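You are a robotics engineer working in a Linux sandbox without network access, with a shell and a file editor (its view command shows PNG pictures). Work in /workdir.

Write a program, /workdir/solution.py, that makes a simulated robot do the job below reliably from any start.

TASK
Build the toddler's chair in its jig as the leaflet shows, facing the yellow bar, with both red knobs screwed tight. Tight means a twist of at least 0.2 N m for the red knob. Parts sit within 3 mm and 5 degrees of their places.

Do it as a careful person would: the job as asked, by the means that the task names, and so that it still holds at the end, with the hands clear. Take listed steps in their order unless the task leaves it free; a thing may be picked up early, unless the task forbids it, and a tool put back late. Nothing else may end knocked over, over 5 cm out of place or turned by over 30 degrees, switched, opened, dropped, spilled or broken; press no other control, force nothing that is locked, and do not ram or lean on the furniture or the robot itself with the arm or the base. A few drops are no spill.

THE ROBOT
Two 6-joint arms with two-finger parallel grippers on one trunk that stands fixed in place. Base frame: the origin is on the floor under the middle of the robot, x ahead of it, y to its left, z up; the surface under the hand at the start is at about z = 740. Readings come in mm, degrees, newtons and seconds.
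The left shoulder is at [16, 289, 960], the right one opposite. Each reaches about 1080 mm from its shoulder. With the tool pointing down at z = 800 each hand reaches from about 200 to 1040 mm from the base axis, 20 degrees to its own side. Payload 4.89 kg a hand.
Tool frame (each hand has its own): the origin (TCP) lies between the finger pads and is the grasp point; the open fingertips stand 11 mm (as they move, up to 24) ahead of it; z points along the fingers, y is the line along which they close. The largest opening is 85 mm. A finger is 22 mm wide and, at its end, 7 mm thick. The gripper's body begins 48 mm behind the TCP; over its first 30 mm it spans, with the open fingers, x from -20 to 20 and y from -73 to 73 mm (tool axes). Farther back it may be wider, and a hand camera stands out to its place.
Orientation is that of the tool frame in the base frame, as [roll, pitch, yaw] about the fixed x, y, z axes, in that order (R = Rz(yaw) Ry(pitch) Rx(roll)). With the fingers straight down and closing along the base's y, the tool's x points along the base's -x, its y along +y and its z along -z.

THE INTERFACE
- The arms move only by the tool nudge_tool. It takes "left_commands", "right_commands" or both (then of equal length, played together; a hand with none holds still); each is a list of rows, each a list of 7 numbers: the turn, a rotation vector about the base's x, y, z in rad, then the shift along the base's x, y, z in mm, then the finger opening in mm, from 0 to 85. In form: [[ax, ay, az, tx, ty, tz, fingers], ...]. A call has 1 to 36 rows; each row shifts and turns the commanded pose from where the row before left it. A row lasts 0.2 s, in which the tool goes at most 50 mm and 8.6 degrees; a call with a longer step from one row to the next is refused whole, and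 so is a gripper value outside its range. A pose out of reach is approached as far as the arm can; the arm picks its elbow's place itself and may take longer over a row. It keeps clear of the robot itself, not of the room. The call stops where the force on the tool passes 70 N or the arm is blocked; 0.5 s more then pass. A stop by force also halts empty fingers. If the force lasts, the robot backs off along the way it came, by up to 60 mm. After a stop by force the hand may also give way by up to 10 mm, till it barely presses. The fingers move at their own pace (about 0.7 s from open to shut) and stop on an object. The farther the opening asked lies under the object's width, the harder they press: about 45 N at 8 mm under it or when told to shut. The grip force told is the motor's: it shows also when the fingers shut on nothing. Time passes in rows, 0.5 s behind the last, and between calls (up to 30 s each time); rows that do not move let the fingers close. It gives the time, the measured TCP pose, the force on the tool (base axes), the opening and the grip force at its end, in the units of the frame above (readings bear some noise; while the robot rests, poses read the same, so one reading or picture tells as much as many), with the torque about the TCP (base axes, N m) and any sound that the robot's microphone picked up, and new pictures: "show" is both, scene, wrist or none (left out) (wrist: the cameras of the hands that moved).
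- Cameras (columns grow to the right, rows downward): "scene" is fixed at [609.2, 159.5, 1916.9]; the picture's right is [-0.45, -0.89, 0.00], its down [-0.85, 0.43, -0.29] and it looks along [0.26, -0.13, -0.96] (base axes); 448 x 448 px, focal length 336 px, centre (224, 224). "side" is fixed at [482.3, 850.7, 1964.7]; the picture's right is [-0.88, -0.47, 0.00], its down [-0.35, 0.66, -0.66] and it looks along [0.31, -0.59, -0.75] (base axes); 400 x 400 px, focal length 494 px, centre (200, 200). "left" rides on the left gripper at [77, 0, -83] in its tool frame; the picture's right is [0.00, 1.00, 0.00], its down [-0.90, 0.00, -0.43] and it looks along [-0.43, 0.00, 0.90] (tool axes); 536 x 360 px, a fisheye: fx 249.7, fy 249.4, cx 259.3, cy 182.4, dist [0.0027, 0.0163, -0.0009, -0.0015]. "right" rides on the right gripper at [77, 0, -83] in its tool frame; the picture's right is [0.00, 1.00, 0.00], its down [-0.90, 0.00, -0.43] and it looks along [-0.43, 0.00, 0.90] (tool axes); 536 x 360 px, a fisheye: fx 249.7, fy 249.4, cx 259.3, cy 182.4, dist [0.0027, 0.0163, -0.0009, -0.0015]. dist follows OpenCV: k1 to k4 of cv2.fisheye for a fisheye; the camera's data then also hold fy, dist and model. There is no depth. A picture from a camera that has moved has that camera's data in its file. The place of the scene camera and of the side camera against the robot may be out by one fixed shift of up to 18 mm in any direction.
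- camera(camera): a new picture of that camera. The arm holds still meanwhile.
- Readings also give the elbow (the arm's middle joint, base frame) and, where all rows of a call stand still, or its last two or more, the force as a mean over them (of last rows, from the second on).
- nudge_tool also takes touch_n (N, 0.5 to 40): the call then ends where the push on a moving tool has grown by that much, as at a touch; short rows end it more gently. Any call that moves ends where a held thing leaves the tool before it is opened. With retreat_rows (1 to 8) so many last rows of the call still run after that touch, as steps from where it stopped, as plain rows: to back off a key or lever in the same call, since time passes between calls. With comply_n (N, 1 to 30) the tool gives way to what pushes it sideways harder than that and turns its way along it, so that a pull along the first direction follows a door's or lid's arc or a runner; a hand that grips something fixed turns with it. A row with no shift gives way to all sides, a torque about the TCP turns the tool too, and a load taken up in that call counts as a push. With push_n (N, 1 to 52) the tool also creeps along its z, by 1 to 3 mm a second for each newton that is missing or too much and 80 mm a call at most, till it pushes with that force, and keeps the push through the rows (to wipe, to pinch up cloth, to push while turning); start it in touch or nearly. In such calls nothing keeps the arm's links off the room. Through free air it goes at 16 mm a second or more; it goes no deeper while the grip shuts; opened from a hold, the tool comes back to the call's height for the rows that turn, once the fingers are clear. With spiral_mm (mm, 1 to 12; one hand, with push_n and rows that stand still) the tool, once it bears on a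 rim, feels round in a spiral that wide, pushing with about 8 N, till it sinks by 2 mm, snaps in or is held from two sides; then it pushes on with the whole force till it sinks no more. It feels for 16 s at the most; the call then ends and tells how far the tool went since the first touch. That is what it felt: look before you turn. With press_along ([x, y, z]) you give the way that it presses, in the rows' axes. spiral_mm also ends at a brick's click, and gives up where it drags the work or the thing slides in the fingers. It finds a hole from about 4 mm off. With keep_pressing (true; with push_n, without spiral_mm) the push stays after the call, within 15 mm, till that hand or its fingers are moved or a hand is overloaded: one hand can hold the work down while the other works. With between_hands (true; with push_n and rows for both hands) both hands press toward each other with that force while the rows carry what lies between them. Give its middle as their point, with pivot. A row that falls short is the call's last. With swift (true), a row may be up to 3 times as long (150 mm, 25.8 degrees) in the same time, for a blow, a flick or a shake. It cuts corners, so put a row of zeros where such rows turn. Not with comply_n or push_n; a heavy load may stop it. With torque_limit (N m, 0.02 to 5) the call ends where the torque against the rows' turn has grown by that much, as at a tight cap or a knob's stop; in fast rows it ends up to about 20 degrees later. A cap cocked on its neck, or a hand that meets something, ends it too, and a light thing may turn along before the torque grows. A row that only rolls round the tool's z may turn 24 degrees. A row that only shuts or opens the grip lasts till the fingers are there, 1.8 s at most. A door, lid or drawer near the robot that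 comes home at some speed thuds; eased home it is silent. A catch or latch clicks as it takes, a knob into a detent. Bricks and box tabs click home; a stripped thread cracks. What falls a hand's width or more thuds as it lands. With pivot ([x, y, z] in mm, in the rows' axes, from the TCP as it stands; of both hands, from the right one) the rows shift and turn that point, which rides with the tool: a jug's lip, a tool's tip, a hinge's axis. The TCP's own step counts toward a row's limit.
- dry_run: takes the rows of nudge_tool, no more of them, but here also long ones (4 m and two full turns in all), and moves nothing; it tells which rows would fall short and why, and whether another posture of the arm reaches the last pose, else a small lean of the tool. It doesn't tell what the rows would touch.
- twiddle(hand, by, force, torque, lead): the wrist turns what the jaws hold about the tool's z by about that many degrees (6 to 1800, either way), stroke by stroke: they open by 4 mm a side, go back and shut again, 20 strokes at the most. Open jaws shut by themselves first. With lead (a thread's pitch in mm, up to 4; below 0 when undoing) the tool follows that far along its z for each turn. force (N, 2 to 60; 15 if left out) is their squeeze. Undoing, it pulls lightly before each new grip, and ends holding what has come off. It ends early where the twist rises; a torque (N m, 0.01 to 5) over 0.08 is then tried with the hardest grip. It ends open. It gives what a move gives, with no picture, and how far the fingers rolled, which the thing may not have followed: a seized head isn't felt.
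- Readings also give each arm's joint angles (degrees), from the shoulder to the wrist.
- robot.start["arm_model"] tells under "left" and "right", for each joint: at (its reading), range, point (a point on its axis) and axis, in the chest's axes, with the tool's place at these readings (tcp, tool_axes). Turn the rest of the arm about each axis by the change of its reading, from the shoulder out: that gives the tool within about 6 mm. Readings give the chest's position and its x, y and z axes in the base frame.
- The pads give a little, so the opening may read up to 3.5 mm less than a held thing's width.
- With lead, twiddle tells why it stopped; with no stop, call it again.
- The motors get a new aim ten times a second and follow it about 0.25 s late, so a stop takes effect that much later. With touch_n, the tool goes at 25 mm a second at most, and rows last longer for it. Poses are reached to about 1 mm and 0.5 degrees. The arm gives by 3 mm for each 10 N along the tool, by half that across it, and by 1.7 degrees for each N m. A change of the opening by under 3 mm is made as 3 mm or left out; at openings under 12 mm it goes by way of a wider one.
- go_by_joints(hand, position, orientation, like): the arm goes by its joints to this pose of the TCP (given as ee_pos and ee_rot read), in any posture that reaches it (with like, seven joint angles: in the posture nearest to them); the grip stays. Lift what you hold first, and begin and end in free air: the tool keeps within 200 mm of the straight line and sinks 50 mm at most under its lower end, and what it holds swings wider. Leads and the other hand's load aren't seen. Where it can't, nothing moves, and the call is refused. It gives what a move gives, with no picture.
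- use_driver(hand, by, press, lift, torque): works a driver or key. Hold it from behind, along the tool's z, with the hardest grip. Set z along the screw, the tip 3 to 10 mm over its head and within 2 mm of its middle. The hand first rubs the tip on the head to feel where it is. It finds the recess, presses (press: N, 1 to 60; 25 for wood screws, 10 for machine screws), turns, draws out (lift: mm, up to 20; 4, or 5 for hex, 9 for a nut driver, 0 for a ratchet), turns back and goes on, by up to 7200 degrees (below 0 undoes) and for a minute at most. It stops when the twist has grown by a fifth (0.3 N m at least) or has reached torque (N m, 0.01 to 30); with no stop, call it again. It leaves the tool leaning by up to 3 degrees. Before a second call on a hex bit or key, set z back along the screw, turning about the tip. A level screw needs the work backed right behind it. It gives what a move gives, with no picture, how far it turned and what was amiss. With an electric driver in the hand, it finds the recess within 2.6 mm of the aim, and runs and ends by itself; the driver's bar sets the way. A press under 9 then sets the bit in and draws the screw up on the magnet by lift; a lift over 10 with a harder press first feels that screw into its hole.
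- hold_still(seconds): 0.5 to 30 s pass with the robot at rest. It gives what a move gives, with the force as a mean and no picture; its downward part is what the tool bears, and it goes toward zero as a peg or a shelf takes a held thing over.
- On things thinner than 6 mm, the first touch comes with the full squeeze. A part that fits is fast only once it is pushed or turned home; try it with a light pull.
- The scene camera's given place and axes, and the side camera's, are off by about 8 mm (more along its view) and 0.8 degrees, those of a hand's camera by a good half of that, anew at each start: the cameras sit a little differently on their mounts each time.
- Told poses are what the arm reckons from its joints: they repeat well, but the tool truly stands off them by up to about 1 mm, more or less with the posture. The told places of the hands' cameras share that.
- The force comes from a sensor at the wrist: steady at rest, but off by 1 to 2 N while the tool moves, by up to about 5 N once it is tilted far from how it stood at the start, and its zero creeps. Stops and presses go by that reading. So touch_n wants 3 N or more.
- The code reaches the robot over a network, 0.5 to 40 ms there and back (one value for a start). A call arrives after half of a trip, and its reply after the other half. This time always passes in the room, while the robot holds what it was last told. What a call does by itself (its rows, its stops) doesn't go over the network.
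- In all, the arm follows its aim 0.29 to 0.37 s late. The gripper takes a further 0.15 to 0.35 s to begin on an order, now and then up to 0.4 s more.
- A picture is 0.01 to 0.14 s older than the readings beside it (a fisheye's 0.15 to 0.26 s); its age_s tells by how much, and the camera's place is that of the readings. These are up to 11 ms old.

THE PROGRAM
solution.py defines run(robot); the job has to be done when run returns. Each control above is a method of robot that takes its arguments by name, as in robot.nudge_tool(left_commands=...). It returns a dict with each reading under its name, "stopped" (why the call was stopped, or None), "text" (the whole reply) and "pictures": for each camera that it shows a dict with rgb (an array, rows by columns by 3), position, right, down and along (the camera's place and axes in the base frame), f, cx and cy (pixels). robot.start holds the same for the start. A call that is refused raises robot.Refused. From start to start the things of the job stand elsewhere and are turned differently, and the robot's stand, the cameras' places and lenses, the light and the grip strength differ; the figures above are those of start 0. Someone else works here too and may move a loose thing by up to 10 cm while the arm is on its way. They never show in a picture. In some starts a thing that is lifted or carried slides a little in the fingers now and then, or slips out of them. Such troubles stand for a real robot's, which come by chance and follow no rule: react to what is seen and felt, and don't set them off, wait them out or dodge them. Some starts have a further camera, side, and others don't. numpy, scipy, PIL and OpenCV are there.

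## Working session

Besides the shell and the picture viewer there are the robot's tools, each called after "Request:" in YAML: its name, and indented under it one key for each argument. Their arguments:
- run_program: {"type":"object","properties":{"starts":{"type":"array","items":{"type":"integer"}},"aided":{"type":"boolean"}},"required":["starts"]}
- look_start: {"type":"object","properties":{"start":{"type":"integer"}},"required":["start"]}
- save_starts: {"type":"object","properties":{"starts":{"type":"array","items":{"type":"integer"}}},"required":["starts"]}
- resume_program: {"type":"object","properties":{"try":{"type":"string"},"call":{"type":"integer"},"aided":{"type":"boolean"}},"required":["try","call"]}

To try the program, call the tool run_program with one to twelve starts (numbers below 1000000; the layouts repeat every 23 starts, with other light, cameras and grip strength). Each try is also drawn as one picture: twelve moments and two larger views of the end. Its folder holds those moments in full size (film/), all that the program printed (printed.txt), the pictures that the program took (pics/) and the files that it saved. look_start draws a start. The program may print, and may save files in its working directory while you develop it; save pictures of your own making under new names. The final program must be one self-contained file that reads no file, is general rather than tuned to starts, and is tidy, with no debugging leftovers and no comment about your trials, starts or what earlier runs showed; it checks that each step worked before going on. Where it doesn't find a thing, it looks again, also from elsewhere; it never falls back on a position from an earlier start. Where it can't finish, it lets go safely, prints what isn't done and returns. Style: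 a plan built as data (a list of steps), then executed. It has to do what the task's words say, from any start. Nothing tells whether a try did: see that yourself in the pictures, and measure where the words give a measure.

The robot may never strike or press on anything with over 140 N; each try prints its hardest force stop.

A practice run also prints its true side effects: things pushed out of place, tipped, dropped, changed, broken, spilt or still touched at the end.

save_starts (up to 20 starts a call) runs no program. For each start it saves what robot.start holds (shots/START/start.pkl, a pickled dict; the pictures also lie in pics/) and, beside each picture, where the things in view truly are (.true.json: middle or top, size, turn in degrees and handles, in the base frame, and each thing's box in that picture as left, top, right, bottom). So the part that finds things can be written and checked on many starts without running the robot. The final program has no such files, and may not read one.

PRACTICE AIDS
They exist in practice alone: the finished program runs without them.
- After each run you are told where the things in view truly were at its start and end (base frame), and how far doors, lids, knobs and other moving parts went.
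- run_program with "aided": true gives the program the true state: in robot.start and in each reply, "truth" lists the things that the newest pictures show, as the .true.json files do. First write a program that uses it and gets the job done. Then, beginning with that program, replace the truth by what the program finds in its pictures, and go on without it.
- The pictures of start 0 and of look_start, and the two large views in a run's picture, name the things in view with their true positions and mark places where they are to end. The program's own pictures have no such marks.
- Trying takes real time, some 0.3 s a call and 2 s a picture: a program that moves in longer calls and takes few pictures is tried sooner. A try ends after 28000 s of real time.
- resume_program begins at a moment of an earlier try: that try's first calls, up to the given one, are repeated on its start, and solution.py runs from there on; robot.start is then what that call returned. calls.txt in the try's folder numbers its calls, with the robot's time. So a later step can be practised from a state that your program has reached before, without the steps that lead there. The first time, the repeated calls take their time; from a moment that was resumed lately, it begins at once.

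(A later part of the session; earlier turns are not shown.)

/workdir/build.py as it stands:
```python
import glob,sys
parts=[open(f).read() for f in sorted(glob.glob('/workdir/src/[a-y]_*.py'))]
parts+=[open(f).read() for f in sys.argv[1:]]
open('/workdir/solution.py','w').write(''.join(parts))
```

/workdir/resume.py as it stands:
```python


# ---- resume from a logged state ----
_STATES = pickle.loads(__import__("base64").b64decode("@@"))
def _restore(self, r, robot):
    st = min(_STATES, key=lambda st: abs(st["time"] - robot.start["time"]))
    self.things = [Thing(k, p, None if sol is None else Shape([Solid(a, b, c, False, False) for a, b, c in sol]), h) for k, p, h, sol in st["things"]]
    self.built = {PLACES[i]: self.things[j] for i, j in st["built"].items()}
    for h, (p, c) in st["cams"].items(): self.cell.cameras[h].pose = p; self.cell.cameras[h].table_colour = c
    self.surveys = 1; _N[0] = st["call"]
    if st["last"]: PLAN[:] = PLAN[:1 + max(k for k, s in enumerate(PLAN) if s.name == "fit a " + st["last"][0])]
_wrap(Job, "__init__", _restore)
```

```bash
cd /workdir && grep "^X" runs/039_start216/log.txt | head -120; cat x3.py
```

```text
X coarse (-2055.0, 1098.0)
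X coarse (-1950.0, 1098.0)
X coarse (-1845.0, 1098.0)
X coarse (-1742.0, 1097.0)
X coarse (-1637.0, 1097.0)
X coarse (-1532.0, 1097.0)
X coarse (-1428.0, 1096.0)
X coarse (-1323.0, 1096.0)
X coarse (-1217.0, 1096.0)
X coarse (-1114.0, 1096.0)
X coarse (-1009.0, 1095.0)
X coarse (-904.0, 1095.0)
X coarse (-800.0, 1095.0)
X coarse (-695.0, 1094.0)
X coarse (-589.0, 1094.0)
X coarse (-486.0, 1094.0)
X coarse (-380.0, 1093.0)
X coarse (-275.0, 1093.0)
X coarse (-171.0, 1093.0)
X coarse (-66.0, 1093.0)
X coarse (-20.0, 1092.0)
X fine (-14.0, 1092.0) twist 0.022 force 23.2 gap 26.0
X fine (-8.0, 1092.0) twist 0.046 force 23.1 gap 26.4
X fine (-4.0, 1092.0) twist 0.042 force 22.9 gap 26.8
X fine (-2.0, 1092.0) twist 0.077 force 22.9 gap 26.8
X fine (-1.0, 1092.0) twist 0.084 force 22.2 gap 26.8
X fine (0.0, 1092.0) twist 0.039 force 23.2 gap 26.8
X fine (0.0, 1092.0) twist 0.051 force 22.1 gap 26.8
X fine (1.0, 1092.0) twist 0.047 force 22.6 gap 26.8
X fine (2.0, 1092.0) twist 0.094 force 22.8 gap 26.8
X fine (2.0, 1092.0) twist 0.041 force 22.7 gap 26.8
X fine (2.0, 1092.0) twist 0.048 force 23.0 gap 26.8
X fine (2.0, 1092.0) twist 0.074 force 22.6 gap 26.8
X fine (3.0, 1092.0) twist 0.038 force 22.8 gap 26.8
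X fine (3.0, 1092.0) twist 0.052 force 23.6 gap 26.8
X fine (3.0, 1092.0) twist 0.066 force 22.8 gap 26.8
X fine (3.0, 1092.0) twist 0.051 force 23.2 gap 26.8
X slow10 (26.0, 1092.0) twist 0.126 force 23.0
X slow0 (27.0, 1092.0) twist 0.154 force 23.0
X fast10 (29.0, 1092.0) twist 0.180 force 22.6
X fast0 (30.0, 1092.0) twist 0.216 force 22.9
X slow0 (32.0, 1092.0) twist 0.205 force 22.8
X swift (33.0, 1092.0) twist 0.115 force 23.0
X swift (34.0, 1092.0) twist 0.260 force 22.7
X profile (39.0, 1092.0) -0.09/26.4 0.17/26.4 0.20/26.8 0.14/26.8 0.16/26.8 0.22/26.8 0.10/26.8 0.09/26.8 0.17/26.8 0.11/26.8 0.09/26.4 0.21/26.0 0.25/26.0 0.25/26.4 0.25/26.8 0.26/26.8 0.13/26.8 0.09/26.4 0.12/25.6
X undo (38.0, 1092.0) twist -0.184
X undo (36.0, 1092.0) twist -0.142
X undo (35.0, 1092.0) twist -0.198
X undo (34.0, 1092.0) twist -0.195
X undo (33.0, 1092.0) twist -0.164
X undo (32.0, 1092.0) twist -0.071


# ---- knob experiment ----
def _tighten(self, place):
    knob, cell, opening = self.built[place], self.cell, grasps_of("knob")[0].opening
    seated = moved(self.home(place), -THREAD_LENGTH * UP)
    hand, stations, ways = self.stroke(knob, seated)
    self.park(other(hand))
    self.travel(hand, moved(knob.pose @ stations[-1], STANDOFF * ways[-1]), opening)
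    view, = cell.look(hand)
    fit([view], self.marks(place), {view.offsets[hand]: TOOL_SPREADS}, self.things, (5, 3))
    knob.pose = moved(knob.pose, (apply(view.tools[hand] @ inverse(view.tool(hand)), self.home(place)[:3, 3]) - knob.pose[:3, 3]) * (1, 1, 0))
    cell.glide(hand, moved(knob.pose @ stations[-1], 40 * ways[-1]))
    self.advance(hand, knob.pose @ stations[-1], ways[-1])
    total, last = [0.0], [None]
    def truth():
        T = [t for t in cell.robot.camera(camera=hand)["truth"] if t["name"] == "red knob" and abs(t["centre"][1] - knob.pose[1, 3]) < 20]
        if not T: return None
        if last[0] is not None: total[0] += (last[0] - T[0]["yaw"] + 180) % 360 - 180
        last[0] = T[0]["yaw"]; knob.pose[2, 3] = seated[2, 3] + max(0, 6 - total[0] / 360)
        return total[0] - 2160, T[0]["centre"][2]
    at = lambda a, s=stations[0]: knob.pose @ turn("z", -a) @ s
    def go(a, b, step=7.5, s=stations[0], **k):
        n = max(1, math.ceil(abs(b - a) / step)); cell.play(hand, [at(x, s) for x in np.linspace(a, b, n + 1)[1:]] + [at(b, s)], **k)
    span = 15 * (len(stations) - 1); truth(); go(span, 0)
    while total[0] < 2160 - 25:
        by = min(span, 2160 - 20 - total[0]); cell.grip(hand, 10); go(0, by); cell.grip(hand, opening); go(by, 0); say("X coarse", truth())
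    def reading(n=8): return cell.twist_about(hand, knob.pose[:3, 3], n)
    for k in range(16):
        cell.grip(hand, 10); f = cell.reply[hand + "_finger_force"]; go(0, 6); held = reading(); g = cell.gap(hand); cell.grip(hand, opening); idle = reading(); go(6, 0)
        say("X fine", truth(), "twist %.3f" % (held - idle), "force", f, "gap", g)
    for name, shut, step in (("slow10", 10, 3), ("slow0", 0, 3), ("fast10", 10, 8), ("fast0", 0, 8), ("slow0", 0, 3), ("swift", 0, 24), ("swift", 0, 24)):
        cell.grip(hand, shut); f = cell.reply[hand + "_finger_force"]; go(0, span, step, **({"swift": True} if step > 9 else {})); held = reading(); cell.grip(hand, opening); idle = reading(); go(span, 0)
        say("X", name, truth(), "twist %.3f" % (held - idle), "force", f)
    idle = []
    for a in range(0, 91, 5): go(max(a - 5, 0), a); idle.append(reading(4))
    go(90, 0); cell.grip(hand, 0); row = []
    for a, i in zip(range(0, 91, 5), idle): go(max(a - 5, 0), a); row.append("%.2f/%.1f" % (reading(4) - i, cell.gap(hand)))
    cell.grip(hand, opening); go(90, 0); say("X profile", truth(), *row)
    for k in range(6):
        cell.grip(hand, 10); go(0, -6); held = reading(); cell.grip(hand, opening); idle = reading(); go(-6, 0)
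        say("X undo", truth(), "twist %.3f" % (held - idle))
    cell.glide(hand, moved(cell.tool(hand), STANDOFF * ways[0]), 0.5)
PLAN[:] = [Step("tighten", _tighten, (PLACES[-2],))]
```

```bash
cd /workdir && grep -n "def tighten" -A95 src/i_job.py
```

```text
633:    def tighten(self, place):
634-        """Turn a knob stroke by stroke, in small steps near the end of its thread, till it is tight.
635-
636-        The twist has to pass the mark by a margin, which shrinks where the fingers keep slipping round the knob.
637-        """
638-        if place in self.tight:
639-            return
640-        knob, cell, opening = self.built[place], self.cell, grasps_of("knob")[0].opening
641-        seated = moved(self.home(place), -THREAD_LENGTH * UP)
642-        hand, stations, ways = self.stroke(knob, seated)
643-        self.park(other(hand))
644-        self.travel(hand, moved(knob.pose @ stations[-1], STANDOFF * ways[-1]), opening)
645-        view, = cell.look(hand)
646-        fit([view], self.marks(place), {view.offsets[hand]: TOOL_SPREADS}, self.things, (5, 3))
647-        knob.pose = moved(knob.pose, (apply(view.tools[hand] @ inverse(view.tool(hand)), self.home(place)[:3, 3])
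648-                                      - knob.pose[:3, 3]) * (1, 1, 0))
649-        cell.glide(hand, moved(knob.pose @ stations[-1], 40 * ways[-1]))
650-        self.advance(hand, knob.pose @ stations[-1], ways[-1])
651-
652-        def swing(poses, lead=0.0):
653-            """Go through the poses, sinking with the thread; returns the twist on the tool at the last."""
654-            path = []
655-            for pose in poses:
656-                knob.pose[2, 3] = max(knob.pose[2, 3] - lead * 15 / 360, seated[2, 3])
657-                path += list(between(path[-1] if path else cell.aims[hand], knob.pose @ pose, (0.5, 1)))
658-            cell.play(hand, path + path[-1:])
659-            return cell.twist_about(hand, knob.pose[:3, 3])
660-
661-        idle, margin = [swing([station]) for station in stations[::-1]][::-1], 0.08
662-        for _ in range(4000 // (15 * (len(stations) - 1))):
663-            cell.grip(hand, 10)
664-            if cell.gap(hand) < 23:
665-                cell.grip(hand, opening)
666-                raise Mishap("the fingers missed the knob")
667-            pace, peak = len(stations) - 1 if (knob.pose - seated)[2, 3] > 1.3 else 1, 0.0
668-            for k in range(pace, len(stations), pace):
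669-                peak = max(peak, swing(stations[k + 1 - pace:k + 1], THREAD_LEAD) - idle[k])
670-                if peak > TIGHT + margin:
671-                    break
672-            readings = 5 if pace == 1 else 1
673-            held = cell.twist_about(hand, knob.pose[:3, 3], readings)
674-            cell.grip(hand, opening)
675-            cell.settle(hand)
676-            idle[k] = cell.twist_about(hand, knob.pose[:3, 3], readings)
677-            if pace == 1 and held - idle[k] > TIGHT + margin:
678-                self.tight.add(place)
679-                return cell.glide(hand, moved(cell.tool(hand), STANDOFF * ways[k]), 0.5)
680-            swing(stations[k - 1::-1])
681-            if peak > TIGHT:
682-                margin = max(margin - 0.01, 0.02)
683-        raise Mishap("the knob does not get tight")
```

```bash
cd /workdir && cp solution_038.txt solution.py && grep -n "def stroke" -A45 src/i_job.py; grep -n '"knob"' src/*.py; grep -rln "twiddle" --include=*.py --include=*.txt . | head -20
```

```text
617:    def stroke(self, knob, seated):
618-        """A hand, its tool poses in the knob's frame along a long clockwise stroke, and its ways in at these."""
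619-        grasps, best = grasps_of("knob")[0], (0.0,)
620-        for hand in HANDS:
621-            room = Room(hand, without(self.things, knob))
622-            ease, ways = room.access(moved(knob.pose, (seated - knob.pose)[:3, 3]) @ grasps.poses,
623-                                     grasps, Thing("knob", seated), THREAD_LENGTH)
624-            for row, start, count in itertools.product(range(len(ease)), range(24), range(4, 10)):
625-                run = (start - np.arange(count)) % 24
626-                score = count + 2 * ease[row, run].min() - 2 * grasps.costs[row]
627-                if score > best[0]:
628-                    best = (score, hand, grasps.poses[row, run], ways[row, run])
629-        if len(best) == 1:
630-            raise Mishap("the knob is out of reach")
631-        return best[1:]
632-
633-    def tighten(self, place):
634-        """Turn a knob stroke by stroke, in small steps near the end of its thread, till it is tight.
635-
636-        The twist has to pass the mark by a margin, which shrinks where the fingers keep slipping round the knob.
637-        """
638-        if place in self.tight:
639-            return
640-        knob, cell, opening = self.built[place], self.cell, grasps_of("knob")[0].opening
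641-        seated = moved(self.home(place), -THREAD_LENGTH * UP)
642-        hand, stations, ways = self.stroke(knob, seated)
643-        self.park(other(hand))
644-        self.travel(hand, moved(knob.pose @ stations[-1], STANDOFF * ways[-1]), opening)
645-        view, = cell.look(hand)
646-        fit([view], self.marks(place), {view.offsets[hand]: TOOL_SPREADS}, self.things, (5, 3))
647-        knob.pose = moved(knob.pose, (apply(view.tools[hand] @ inverse(view.tool(hand)), self.home(place)[:3, 3])
648-                                      - knob.pose[:3, 3]) * (1, 1, 0))
649-        cell.glide(hand, moved(knob.pose @ stations[-1], 40 * ways[-1]))
650-        self.advance(hand, knob.pose @ stations[-1], ways[-1])
651-
652-        def swing(poses, lead=0.0):
653-            """Go through the poses, sinking with the thread; returns the twist on the tool at the last."""
654-            path = []
655-            for pose in poses:
656-                knob.pose[2, 3] = max(knob.pose[2, 3] - lead * 15 / 360, seated[2, 3])
657-                path += list(between(path[-1] if path else cell.aims[hand], knob.pose @ pose, (0.5, 1)))
658-            cell.play(hand, path + path[-1:])
659-            return cell.twist_about(hand, knob.pose[:3, 3])
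660-
661-        idle, margin = [swing([station]) for station in stations[::-1]][::-1], 0.08
662-        for _ in range(4000 // (15 * (len(stations) - 1))):
src/b_parts.py:45:    "knob": Shape([rod(19, (0, 3), material=RED), rod(27, (3, 18), material=RED),
src/b_parts.py:48:KIT = {"seat": 1, "leg": 4, "post": 2, "spindle": 3, "side": 2, "cross": 1, "rail": 1, "knob": 2}
src/b_parts.py:50:SYMMETRY = {"leg": 24, "side": 2, "cross": 2, "seat": 1, "spindle": 24, "post": 4, "rail": 2, "knob": 24}
src/b_parts.py:55:    "rail": (0, 90, 180), "seat": (0,), "knob": (0, 180, 139, 90)}.items()}
src/e_search.py:51:    yaws = np.arange(0, 360 / SYMMETRY.get(kind, 1) if lean(rest) < 1 else 360, 30 if kind == "knob" else 4)
src/e_search.py:104:    if part.kind == "knob":
src/e_search.py:113:    poses = [shift(*middle[:2]) @ turn("z", yaw) @ resting("knob", tip, floor)
src/e_search.py:114:             for tip in TIPS["knob"] for yaw in range(0, 360, 30)]
src/e_search.py:115:    return distinct("knob", [*poses[::12], *poses])
src/f_grasp.py:122:    return [Grasps("knob", 27, 39, upright, fits=True), Grasps("knob", 27, 39, others, fits=True),
src/f_grasp.py:123:            Grasps("knob", 27, 48, askew, style="skewed")]
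src/f_grasp.py:128:    return {"seat": seat_grasps, "knob": knob_grasps,
src/g_plan.py:184:        if grasps.style == "skewed" and self.part.kind != "knob":
src/g_plan.py:354:    if part.kind == "knob" or is_pinned(part, others):
src/i_job.py:20:                "seat": spreads(3, 1, 3, 0.7, 3, 0.7), "knob": spreads(3, 1, 3)}
src/i_job.py:73:                + ["tightening a knob" for place in without(PLACES, *self.tight) if place.kind == "knob"])
src/i_job.py:177:        usual = resting(kind, np.eye(4), TABLE_Z + (22 if kind in ("seat", "knob") else 0))
src/i_job.py:217:            if part.kind == "knob":
src/i_job.py:218:                rested = find("knob", knob_rests(part, others), spreads(10, 10, 1.5, yaw=15), views, others, evidence)
src/i_job.py:595:        return abs(pose[2, 3] - goal[2, 3]) < 3 and distance < 5 and angle < 2.5 + 2 * (kind in ("knob", "post"))
src/i_job.py:619:        grasps, best = grasps_of("knob")[0], (0.0,)
src/i_job.py:623:                                     grasps, Thing("knob", seated), THREAD_LENGTH)
src/i_job.py:640:        knob, cell, opening = self.built[place], self.cell, grasps_of("knob")[0].opening
src/j_run.py:15:    *[Place("knob", shift(BACK_X, y, 340 + THREAD_LENGTH), entry=6) for y in POST_Y],
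src/j_run.py:25:    *[Step("tighten a knob", Job.tighten, (place,)) for place in PLACES if place.kind == "knob"],
```

```bash
cd /workdir && wc -l src/*.py && cat src/*cell*.py | head -330
```

```text
   293 src/a_geom.py
   105 src/b_parts.py
   364 src/c_vision.py
    63 src/d_arm.py
   136 src/e_search.py
   137 src/f_grasp.py
   376 src/g_plan.py
   101 src/h_cell.py
   683 src/i_job.py
    47 src/j_run.py
  2305 total


# ---------------------------------------------------------------------------
# The robot: readings, moves and pictures
# ---------------------------------------------------------------------------

class Mishap(Exception):
    """Something did not go as planned."""


class Cell:
    def __init__(self, robot):
        self.robot, self.reply = robot, robot.start
        self.aims = {hand: self.tool(hand) for hand in HANDS}
        self.openings = {hand: min(85.0, self.gap(hand)) for hand in HANDS}
        self.cameras, self.last_views, self.heard_a_fall = {hand: Camera() for hand in HANDS}, {}, False

    def listen(self, reply):
        self.heard_a_fall |= "thud" in str(reply.get("heard"))
        return reply

    def tool(self, hand):
        axes = Rotation.from_euler("xyz", self.reply[hand + "_ee_rot"], degrees=True).as_matrix()
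        return frame(self.reply[hand + "_ee_pos"], axes)

    def gap(self, hand):
        return max(0.0, self.reply[hand + "_finger_gap"])

    def twist_about(self, hand, point, readings=1):
        """The torque on the tool about the upright axis through a point, as the mean of so many readings."""
        replies = [self.reply, *(self.robot.hold_still(seconds=0.5) for _ in range(readings - 1))]
        force, torque = (np.mean([reply[hand + name] for reply in replies], 0)
                         for name in ("_contact_force", "_ft_torque"))
        return torque[2] + np.cross(self.tool(hand)[:3, 3] - point, force)[2] / 1000

    def play(self, hand, poses, **options):
        """Send the tool through the poses, one a row; returns why it stopped early, if it did."""
        for start in range(0, len(poses), 36):
            chunk = poses[start:start + 36]
            rows = [[*rotation_between(a, b).tolist(), *(b - a)[:3, 3].tolist(), float(self.openings[hand])]
                    for a, b in zip([self.aims[hand], *chunk], chunk)]
            try:
                self.reply = self.listen(self.robot.nudge_tool(**{hand + "_commands": rows}, **options))
            except self.robot.Refused as refusal:
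                raise Mishap(f"a move was refused: {refusal}") from refusal
            distance, angle = gap_between(self.tool(hand), chunk[-1])
            stopped = self.reply["stopped"] or (distance > 12 or angle > 5) and "the arm fell short"
            self.aims[hand] = self.tool(hand) if stopped else chunk[-1]
            if stopped and "left the tool" in stopped:
                raise Mishap("the part slipped out of the fingers")
            if stopped:
                return stopped
        return None

    def settle(self, hand):
        """Count further moves from where the tool truly stands; it has to be in free air."""
        self.aims[hand] = self.tool(hand)

    def glide(self, hand, goal, pace=1.0):
        """Go straight to the goal through free air, starting and ending gently."""
        distance, angle = gap_between(self.aims[hand], goal)
        count = 1 + math.ceil(max(distance / 30, angle / 5.3) / pace)
        shares = (1 - np.cos(np.linspace(0, math.pi, count + 1)[1:])) / 2
        stopped = self.play(hand, between(self.aims[hand], goal, [*shares, 1]))
        if stopped:
            raise Mishap(stopped)
        self.settle(hand)

    def follow(self, hand, poses):
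        """Go slowly to the first of the poses, and on through the others."""
        self.glide(hand, poses[0], 0.4)
        stopped = self.play(hand, [*poses[1:], poses[-1]])
        if stopped:
            raise Mishap(stopped)

    def feel(self, hand, goal, force, step=1.0):
        """Go slowly towards the goal till a touch of that force; returns how far before the goal that came."""
        touched = self.play(hand, line(self.aims[hand], goal, step, 1.0)[1:], touch_n=force)
        return gap_between(self.tool(hand), goal)[0] if touched else 0.0

    def wait(self):
        """Let all that is falling or rolling come to rest."""
        self.reply, self.heard_a_fall = self.robot.hold_still(seconds=3), False

    def grip(self, hand, opening):
        if opening != self.openings[hand]:
            self.openings[hand] = opening
            self.play(hand, [self.aims[hand]])

    def arms(self, tools):
        return [thing for hand in HANDS for thing in arm_at(hand, tools[hand], self.gap(hand))]

    def look(self, *hands):
        """Views of this moment by the cameras of these hands."""
        tools, offsets = {hand: self.tool(hand) for hand in HANDS}, {hand: Offset() for hand in HANDS}
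        for hand in hands:
            picture = self.listen(self.robot.camera(camera=hand))["pictures"][hand]
            self.last_views[hand] = View(picture, hand, self.cameras[hand], tools, offsets, self.arms(tools))
        if self.heard_a_fall:
            raise Mishap("something was heard to fall")
        return [self.last_views[hand] for hand in hands]
```

```bash
cd /workdir && sed -n 95,137p src/f_grasp.py; sed -n 40,47p src/b_parts.py; cat src/d_arm.py; cat t/kn2.py; ls runs | tail -30
```

```text
        swing = shift(-4.5 * abs(side)) @ about((-110, 0, 0), turn("z", -22 * side))
        rated.append((quarters % 2 + (quarters == 2) + abs(side),
                      spot @ deep @ slant, spot @ lifted @ slant, spot @ swing @ entry @ roll))
    return [Grasps("seat", 16, 40, rated, fits=True, style="scoop"),
            Grasps("seat", 16, 40, [row[:2] for row in rated], fits=True)]


def standing_up(hold):
    """The hold at the rim that a scoop gives for a deep one, and the seat's poses as it tips up on its far edge.

    By its rim alone the seat is too heavy to be carried level; standing, it can be taken deeper.
    """
    edge = turn("z", 90 * round(math.degrees(math.atan2(hold[1, 2], hold[0, 2])) / 90))
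    tips = np.array([shift(-20 - angle / 2, 0, angle / 12) @ about((113, 0, 0), turn("y", angle))
                     for angle in range(15, 73, 3)])
    return edge @ shift(-20) @ inverse(edge) @ hold, edge @ tips @ inverse(edge)


def knob_grasps():
    """Deep ones for an upright knob, which also serve to turn it; shallow ones from all round; any at all."""
    upright = [(abs(tilt - 53) / 15, by_tips((4 + 11 * math.cos(math.radians(tilt)), 0, 2.2), 27, tilt, 0))
               for tilt in (45, 53, 60, 66)]
    others = [(2.5 + abs(tilt - 60) / 60 + roll / 150 - depth / 10,
               tool_pose((0, 0, z), 0, tilt, roll) @ shift(z=depth - pad_tip(27)))
              for tilt, roll, z, depth in itertools.product(range(15, 181, 15), (0, 180), (8.5, 12), (4.5, 7.5))]
    askew = [(4, tool_pose((0, 0, 12), 0, tilt, roll) @ shift(z=3.5 - pad_tip(27)))
             for tilt, roll in itertools.product(range(15, 180, 15), range(0, 360, 15))]
    return [Grasps("knob", 27, 39, upright, fits=True), Grasps("knob", 27, 39, others, fits=True),
            Grasps("knob", 27, 48, askew, style="skewed")]


@functools.lru_cache(maxsize=None)
def grasps_of(kind):
    return {"seat": seat_grasps, "knob": knob_grasps,
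            "side": lambda: bar_grasps(kind, (24, 45), (70,)),
            "cross": lambda: bar_grasps(kind, (0, 30, 55), (102, 111)),
            "rail": lambda: bar_grasps(kind, (0, 22, 45), (70, 100)),
            "leg": lambda: [peg_grasps(kind, 22, (116, 98), 40), *fallen_peg_grasps(kind, 22, 92, (0, 22, -22)),
                            *fallen_peg_grasps(kind, 28, 25, (0, 12, -12))[:1]],
            "post": lambda: [peg_grasps(kind, 22, (146, 128), 50),
                             *fallen_peg_grasps(kind, 22, 90, (0, 28, -28, 56, -56))],
            "spindle": lambda: [peg_grasps(kind, 17.6, (112, 135), 50),
                                *fallen_peg_grasps(kind, 17.6, 90, (0, 28, -28, 55, -55))]}[kind]()
                   rod(13, (165, 197)), rod(5.5, (197, 211), material=METAL)]),
    "spindle": Shape([rod(6, (0, 180), edges=False), rod(10, (2.5, 177.5)), rod(15.4, (15, 165)),
                      rod(17, (40, 140), edges="sides"), rod(17.8, (65, 115), edges="sides")]),
    "rail": Shape([box(232, 24, (0, 34))],
                  [bore(14, (0, 34), (x, 0)) for x in POST_Y] + [bore(11, (0, 15), (x, 0)) for x in SPINDLE_Y]),
    "knob": Shape([rod(19, (0, 3), material=RED), rod(27, (3, 18), material=RED),
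                   rod(21, (18, 21.5), material=RED), rod(15, (21.5, 25), material=RED)], [bore(14, (0, 3))]),
}


# ---------------------------------------------------------------------------
# The arms: where their links lie for a pose of the tool
# ---------------------------------------------------------------------------

SHOULDER = {"left": np.array([60.0, 420.0, 960.0]), "right": np.array([60.0, -420.0, 960.0])}
UPPER_ARM, FOREARM, WRIST_OFFSET, WRIST_LINK, TOOL_LENGTH = 425.0, 392.0, 134.0, 100.0, 242.0


class Postures:
    """The arm of one hand at each of several tool poses; spare is positive where the pose is within reach."""

    def __init__(self, hand, poses):
        poses = np.asarray(poses).reshape(-1, 4, 4)
        side, shoulder = (1 if hand == "left" else -1), SHOULDER[hand]
        x, z = poses[:, :3, 0], poses[:, :3, 2]
        wrist = poses[:, :3, 3] - TOOL_LENGTH * z
        out = wrist - shoulder
        radius = np.maximum(np.hypot(out[:, 0], out[:, 1]), WRIST_OFFSET + 1)
        swing = np.arctan2(out[:, 1], out[:, 0]) + side * np.arcsin(WRIST_OFFSET / radius)
        ahead = np.c_[np.cos(swing), np.sin(swing), np.zeros(len(swing))]
        normal = np.cross(UP, ahead)
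        hinge = unit(np.cross(z, normal))
        bend = wrist - WRIST_LINK * hinge
        forearm_end = bend + side * WRIST_OFFSET * normal
        forward, rise = dot(forearm_end - shoulder, ahead), forearm_end[:, 2] - shoulder[2]
        stretch = np.hypot(forward, rise)
        cosine = (stretch ** 2 + UPPER_ARM ** 2 - FOREARM ** 2) / (2 * stretch * UPPER_ARM)
        upper = np.arctan2(forward, rise) - np.arccos(np.clip(cosine, -1, 1))
        elbow = shoulder + UPPER_ARM * (np.sin(upper)[:, None] * ahead + np.cos(upper)[:, None] * UP)
        pitch = np.degrees(np.arctan2(dot(forearm_end - elbow, ahead), (forearm_end - elbow)[:, 2]) % (2 * math.pi)
                           + np.arctan2(hinge[:, 2], dot(hinge, ahead)))
        sideways = np.degrees(np.arcsin(np.clip(side * dot(z, normal), -1, 1)))
        roll = np.degrees(np.arccos(np.clip(dot(-hinge, x), -1, 1)))
        self.spare = np.min([UPPER_ARM + FOREARM - 4 - stretch, stretch - 280, radius - 260, 3 * (168 - roll),
                             4 * (54 - sideways), 4 * (72 + sideways), 3 * (pitch + 55), 3 * (269 - pitch)], 0)
        inward = -side * normal
        self.links = [(shoulder + 138 * inward, elbow + 138 * inward, 62), (elbow, elbow + 138 * inward, 62),
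                      (elbow, forearm_end, 44), (forearm_end - 45 * inward, bend, 57),
                      (bend - 15 * hinge, wrist, 45), (wrist - 20 * z, wrist + 60 * z, 42)]

    def clearances(self, solids, limit):
        """How far the links from the elbow on stay from the solids at each pose, up to limit."""
        result = np.full(len(self.spare), float(limit))
        for start, end, radius in self.links[1:]:
            length = np.linalg.norm(end[0] - start[0])
            near = (solids.distances((start + end) / 2) < length / 2 + radius + limit).any(1)
            if near.any():
                balls = start + np.linspace(0, 1, 2 + int(length / 25))[:, None, None] * (end - start)
                gaps = solids.distances(balls.reshape(-1, 3), near).min(0).reshape(balls.shape[:2])
                result = np.minimum(result, gaps.min(0) - radius)
        return result

    def shape(self):
        """The links at the first pose."""
        solids = []
        for start, end, radius in self.links:
            z, length = unit(end[0] - start[0]), np.linalg.norm(end[0] - start[0])
            x = unit(np.cross(z, (0.3, 0.5, 0.8)))
            pose = frame((start[0] + end[0]) / 2, np.c_[x, np.cross(z, x), z])
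            solids.append(Solid(pose, (radius, radius, length / 2 + 0.7 * radius), ROBOT, True))
        return Shape(solids)
import re,glob,sys,pickle,numpy as np
rows=[]
for d in sorted(sum((glob.glob(p) for p in sys.argv[1:]),[])):
    L=open(d+'/log.txt').read().split('\n'); ks=[]; first=None
    for l in L:
        if l.startswith('STEP tighten'): ks.append([[],None]); first=first or int(l.split()[5])
        if l.startswith('STEP check'): break
        if 'TWIST' in l and ks: ks[-1][0].append(float(l.split()[1]))
        m=re.match(r'\s+#\d+ \d+s (\w) \d+ .*?\[\s*([-\d.]+)\s+([-\d.]+)\s+([-\d.]+)\s*\] rpy',l)
        if m and ks and ks[-1][0]: ks[-1][1]=ks[-1][1] or (m.group(1),float(m.group(3)))
    if not first: continue
    S,T={},{}
    for f in sorted(glob.glob(d+'/look*.pkl')):
        if int(f[-8:-4])<first-30: continue
        for t in pickle.load(open(f,'rb'))['reply'].get('truth',[]):
            if t['name']=='red knob' and t['centre'][2]==1098: S[t['centre'][1]]=t['yaw']
            if t['name']=='red knob' and t['centre'][2]==1092: T[t['centre'][1]]=t['yaw']
    for tw,at in ks:
        if at and T and S:
            a,b=(min(X,key=lambda y:abs(y-at[1])) for X in (S,T)); df=np.array(tw[0::2])-np.array(tw[1::2])
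            if abs(a-b)<20: rows.append(((S[a]-T[b]+180)%360-180,df.max(),df[-1],len(df),d[5:],at[0]))
for r in sorted(rows): print('%4.0f max %.2f last %.2f n %2d %s %s'%r)
035_start207
035_start208
035_start209
035_start210
035_start211
037_start205
037_start212
037_start213
037_start214
037_start215
037_start216
037_start217
037_start218
037_start219
037_start220
037_start221
037_start222
038_start323
038_start324
038_start325
038_start326
038_start327
038_start328
038_start329
038_start330
038_start331
038_start332
038_start333
038_start334
039_start216
```

```bash
cd /workdir && ls runs/039_start216; tail -30 runs/039_start216/calls.txt; cat runs/039_start216/printed.txt | tail; cat mkres.py; cat hooks.py
```

```text
calls.txt
film
film.png
log.txt
look0459.pkl
pics
printed.txt
solution.py
1248 2027.1 s nudge_tool
1249 2028.1 s hold_still
1250 2029.2 s hold_still
1251 2030.2 s hold_still
1252 2031.2 s hold_still
1253 2032.2 s hold_still
1254 2033.3 s hold_still
1255 2034.3 s hold_still
1256 2035.3 s nudge_tool
1257 2035.4 s camera
1258 2036.8 s nudge_tool
1259 2037.8 s nudge_tool
1260 2038.9 s hold_still
1261 2039.9 s hold_still
1262 2041.0 s hold_still
1263 2042.0 s hold_still
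1264 2043.0 s hold_still
1265 2044.1 s hold_still
1266 2045.1 s hold_still
1267 2046.5 s nudge_tool
1268 2047.6 s hold_still
1269 2048.6 s hold_still
1270 2049.6 s hold_still
1271 2050.7 s hold_still
1272 2051.7 s hold_still
1273 2052.7 s hold_still
1274 2053.8 s hold_still
1275 2054.8 s nudge_tool
1276 2054.8 s camera
1277 2056.9 s nudge_tool
The chair is built.
# mkres.py run_dir:call[:lastkind] ... [extra.py]: build a program that resumes with the state logged at the look before that call
import sys,glob,pickle,base64,subprocess,re
states=[]
for a in sys.argv[1:]:
    if a.endswith('.py'): continue
    d,call,*last=a.split(':'); call=int(call)
    f=[f for f in sorted(glob.glob(f'runs/{d}/look*.pkl')) if int(f[-8:-4])<=call][-1]
    st=pickle.load(open(f,'rb')); t=st['reply']['time']; st={k:st[k] for k in('things','built','cams')}; st.update(call=call,time=t,last=last)
    states.append(st); print(f,len(st['built']),t)
open('/workdir/v/res.py','w').write(open('resume.py').read().replace('@@',base64.b64encode(pickle.dumps(states,2)).decode()))
subprocess.run(['python','build.py','hooks.py','v/res.py',*[a for a in sys.argv[1:] if a.endswith('.py')]])


# ---- development hooks ----
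import pickle, time, traceback
_LOG = open("log.txt", "w"); _N = [0]; _T0 = time.time()
np.set_printoptions(suppress=True, linewidth=200, precision=2)
def say(*a):
    _LOG.write(" ".join(str(x) for x in a) + "\n"); _LOG.flush()
def pstr(P): return "%s rpy%s" % (P[:3, 3].round(1), Rotation.from_matrix(P[:3, :3]).as_euler("xyz", degrees=True).round(1))
def _wrap(cls, name, after=None, before=None):
    f = getattr(cls, name)
    def g(self, *a, **k):
        if before: before(self, *a, **k)
        r = f(self, *a, **k)
        if after: after(self, r, *a, **k)
        return r
    setattr(cls, name, g)
def _play(self, r, hand, poses, **k):
    L = self.reply; _N[0] += -(-len(poses) // 36)
    say("    #%d %.0fs" % (_N[0], L["time"]), hand[0], len(poses), k or "", pstr(self.tool(hand)), "dev", (self.tool(hand) - poses[-1])[:3, 3].round(1), np.degrees(rotation_between(poses[-1], self.tool(hand))).round(2), "F", L[hand + "_contact_force"], "T", L[hand + "_ft_torque"], "g", L[hand + "_finger_gap"], (r or "")[:90], L.get("heard", ""))
_wrap(Cell, "play", _play)
_JOB = []
def _look(self, views, *hands):
    _N[0] += len(hands); job = _JOB[0]; _TRUTH.append(self.reply.get("truth", []))
    state = dict(things=[(t.kind, t.pose.copy(), t.hand, None if t.kind in SHAPES else [(s.pose, s.half, s.material) for s in t.shape.solids]) for t in job.things],
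                 built={PLACES.index(p): job.things.index(t) for p, t in job.built.items()},
                 cams={h: (c.pose, c.table_colour) for h, c in self.cameras.items()},
                 reply={k: v for k, v in self.reply.items() if k not in ("pictures", "text")},
                 pictures={v.hand: v.picture for v in views})
    pickle.dump(state, open("look%04d.pkl" % _N[0], "wb"))
    say("    look%04d" % _N[0], hands)
_wrap(Cell, "look", _look)
_wrap(Job, "__init__", lambda self, r, robot: _JOB.append(self))
_support = support
_LAST = []
def support(edges, thing):
    r = _support(edges, thing); _LAST[:] = (_LAST + ["%.2f/%d" % r])[-2:]; return r
_wrap(Job, "gauge", lambda self, r, part, marks: say("  gauge", part.kind, "%.2f" % _SHARE[0], "vs home", pstr(inverse(self.home(min((p for p in PLACES if p.kind == part.kind), key=lambda p: gap_between(self.home(p), r)[0]))) @ r), "hold", pstr(part.pose)))
_relocate = relocate; _SHARE = [0]
def relocate(views, thing, *a):
    before = thing.pose; _SHARE[0] = _relocate(views, thing, *a)
    if not thing.hand: say("  sight", thing.kind, "%.2f" % _SHARE[0], (thing.pose - before)[:3, 3].round(1), _truth(thing))
    return _SHARE[0]
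_NAMES = {'turned chair leg':'leg','bored side stretcher':'side','notched cross stretcher':'cross','bored chair seat':'seat','square back post':'post','round back spindle':'spindle','thick top rail':'rail','red knob':'knob'}
_TRUTH = []
def _truth(part):
    middle = pivot_of(part)[:3, 3]
    seen = [t for truth in _TRUTH[:-14:-1] for t in truth if _NAMES.get(t["name"]) == part.kind]
    if not seen: return "no truth"
    t = min(seen, key=lambda t: np.linalg.norm(t["centre"] - middle) // 15)
    return "true %s tilt %d err %s lean %d" % (t["centre"], t["tilt"], (middle - t["centre"]).round(0), lean(part.pose))
_wrap(Job, "inspect", lambda self, r, part: say("  INSPECTED", part.kind, part in self.things, pstr(part.pose), _truth(part)))
_wrap(Job, "put_away", None, lambda self, part: say("  put_away", part.kind))
_wrap(Job, "confirm", lambda self, r, views, thing, sp, least: say("  confirm", thing.kind, r, _LAST[-1], pstr(thing.pose)))
_wrap(Job, "search", lambda self, r, kind, views, known: say("  search", kind, r and pstr(r.pose), r and _truth(r)))
_find = find
def find(kind, poses, *a):
    r = _find(kind, poses, *a); say("  find", kind, len(poses), "%.2f" % r[1], r[0] and pstr(r[0].pose)); return r
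_wrap(Cell, "wait", lambda self, r: _N.__setitem__(0, _N[0] + 1))
_route = Room.route
def route(self, start, goal, opening, load=None, persist=True):
    t = time.process_time(); r = _route(self, start, goal, opening, load, persist); t = time.process_time() - t
    if t > 3 or (r is None and persist): say("  route %.0fs" % t, r and len(r), pstr(start), pstr(goal))
    return r
Room.route = route
_wrap(Job, "take", None, lambda self, t: say("  take", t.part.kind, t.hand, t.grasps.style, "score %.1f" % t.score, pstr(t.part.pose), "source" if t.source else "", "way", t.way, "goal", t.goal is not None and pstr(t.goal)))
_wrap(Job, "insert", lambda self, r, *a: say("  insert", r))
_is_at = Job.is_at
def _at(pose, goal, kind):
    r = _is_at(pose, goal, kind)
    if gap_between(pose, goal)[0] < 30: say("  is_at", r, _LAST[-1], pstr(inverse(goal) @ pose)); return r
Job.is_at = staticmethod(_at)
_wrap(Job, "watch", lambda self, r, *a: say("  watching"))
def _step(step):
    def action(job, *a):
        if not (a and a[0] in (job.tight if "tighten" in step.name else job.built)): say("STEP", step.name, "call", _N[0], "real %.0f cpu %.0f" % (time.time() - _T0, time.process_time()), "cams", [pstr(c.pose) for c in job.cell.cameras.values()])
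        try: return step.action(job, *a)
        except Mishap as m: say("MISHAP", m); raise
        except Exception: say("CRASH", traceback.format_exc()); raise
    return Step(step.name, action, step.arguments)
PLAN[:] = [_step(s) for s in PLAN]
def _twist(self, r, hand, point, readings=1):
    _N[0] += readings - 1
    if readings > 1: say("  TWIST %.3f" % r)
_wrap(Cell, "twist_about", _twist)
```

```bash
cd /workdir && ./py t/kn2.py 'runs/035_*' 'runs/037_*' ; cat t/gf.py; ./py t/gf.py 'runs/037_*' 2>&1 | tail -20; grep -h "STEP tighten" runs/037_*/log.txt | cut -c1-60 | head -30
```

```text
import glob,pickle,numpy as np
for d in sorted(glob.glob('runs/037_*')+['runs/031_start65','runs/031_start66','runs/031_start67']):
    F={'left':[],'right':[]}
    for f in sorted(glob.glob(d+'/look*.pkl')):
        if int(f[-8:-4])%3: continue
        st=pickle.load(open(f,'rb'))
        for t in st['things']:
            if t[2]: F[t[2]].append(st['reply'][t[2]+'_finger_force'])
    n=open(d+'/log.txt').read().count('TWIST')//2
    print(d[5:],{h:(round(np.median(v),1),len(v)) for h,v in F.items() if v},n)
031_start65 {'left': (np.float64(28.7), 6), 'right': (np.float64(28.6), 5)} 23
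031_start66 {'left': (np.float64(20.8), 5), 'right': (np.float64(20.9), 8)} 22
031_start67 {'left': (np.float64(23.8), 6), 'right': (np.float64(23.7), 5)} 20
037_start205 {'left': (np.float64(38.7), 8), 'right': (np.float64(38.7), 10)} 10
037_start212 {'left': (np.float64(36.5), 3), 'right': (np.float64(36.8), 6)} 10
037_start213 {'left': (np.float64(36.8), 11), 'right': (np.float64(36.9), 6)} 14
037_start214 {'left': (np.float64(27.0), 5), 'right': (np.float64(26.6), 8)} 24
037_start215 {'left': (np.float64(43.3), 5), 'right': (np.float64(43.7), 10)} 10
037_start216 {'left': (np.float64(22.9), 2), 'right': (np.float64(23.0), 6)} 21
037_start217 {'left': (np.float64(41.6), 4), 'right': (np.float64(41.7), 9)} 14
037_start218 {'left': (np.float64(34.7), 4), 'right': (np.float64(34.6), 9)} 9
037_start219 {'left': (np.float64(32.9), 5), 'right': (np.float64(32.9), 7)} 17
037_start220 {'left': (np.float64(21.9), 4), 'right': (np.float64(22.1), 9)} 14
037_start221 {'left': (np.float64(29.3), 1), 'right': (np.float64(28.9), 11)} 11
037_start222 {'left': (np.float64(44.7), 2), 'right': (np.float64(44.8), 10)} 12
STEP tighten a knob call 527 real 1159 cpu 148 cams ['[ 4.3 
STEP tighten a knob call 687 real 1601 cpu 148 cams ['[ 4.3 
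STEP tighten a knob call 511 real 1206 cpu 159 cams ['[0.9 2
STEP tighten a knob call 674 real 1611 cpu 160 cams ['[0.9 2
STEP tighten a knob call 467 real 1099 cpu 130 cams ['[ 3.5 
STEP tighten a knob call 628 real 1528 cpu 131 cams ['[ 3.5 
STEP tighten a knob call 465 real 1104 cpu 125 cams ['[ 2.7 
STEP tighten a knob call 679 real 1612 cpu 126 cams ['[ 2.7 
STEP tighten a knob call 456 real 1076 cpu 123 cams ['[-2.8 
STEP tighten a knob call 616 real 1496 cpu 124 cams ['[-2.8 
STEP tighten a knob call 454 real 1074 cpu 123 cams ['[0.5 1
STEP tighten a knob call 736 real 1695 cpu 124 cams ['[0.5 1
STEP tighten a knob call 519 real 1192 cpu 153 cams ['[-5.5 
STEP tighten a knob call 714 real 1675 cpu 154 cams ['[-5.5 
STEP tighten a knob call 462 real 1063 cpu 125 cams ['[ 1.3 
STEP tighten a knob call 618 real 1488 cpu 126 cams ['[ 1.3 
STEP tighten a knob call 577 real 1455 cpu 223 cams ['[ -2.2
STEP tighten a knob call 803 real 1986 cpu 224 cams ['[ -2.2
STEP tighten a knob call 582 real 1347 cpu 202 cams ['[ 4.5 
STEP tighten a knob call 809 real 1881 cpu 203 cams ['[ 4.5 
STEP tighten a knob call 509 real 1238 cpu 173 cams ['[-5.8 
STEP tighten a knob call 678 real 1699 cpu 174 cams ['[-5.8 
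STEP tighten a knob call 497 real 1115 cpu 141 cams ['[ 7.1 
STEP tighten a knob call 666 real 1542 cpu 141 cams ['[ 7.1 Traceback (most recent call last):
  File "/workdir/t/kn2.py", line 4, in <module>
    L=open(d+'/log.txt').read().split('\n'); ks=[]; first=None
      ~~~~^^^^^^^^^^^^^^
FileNotFoundError: [Errno 2] No such file or directory: 'runs/035_start200/log.txt'
```

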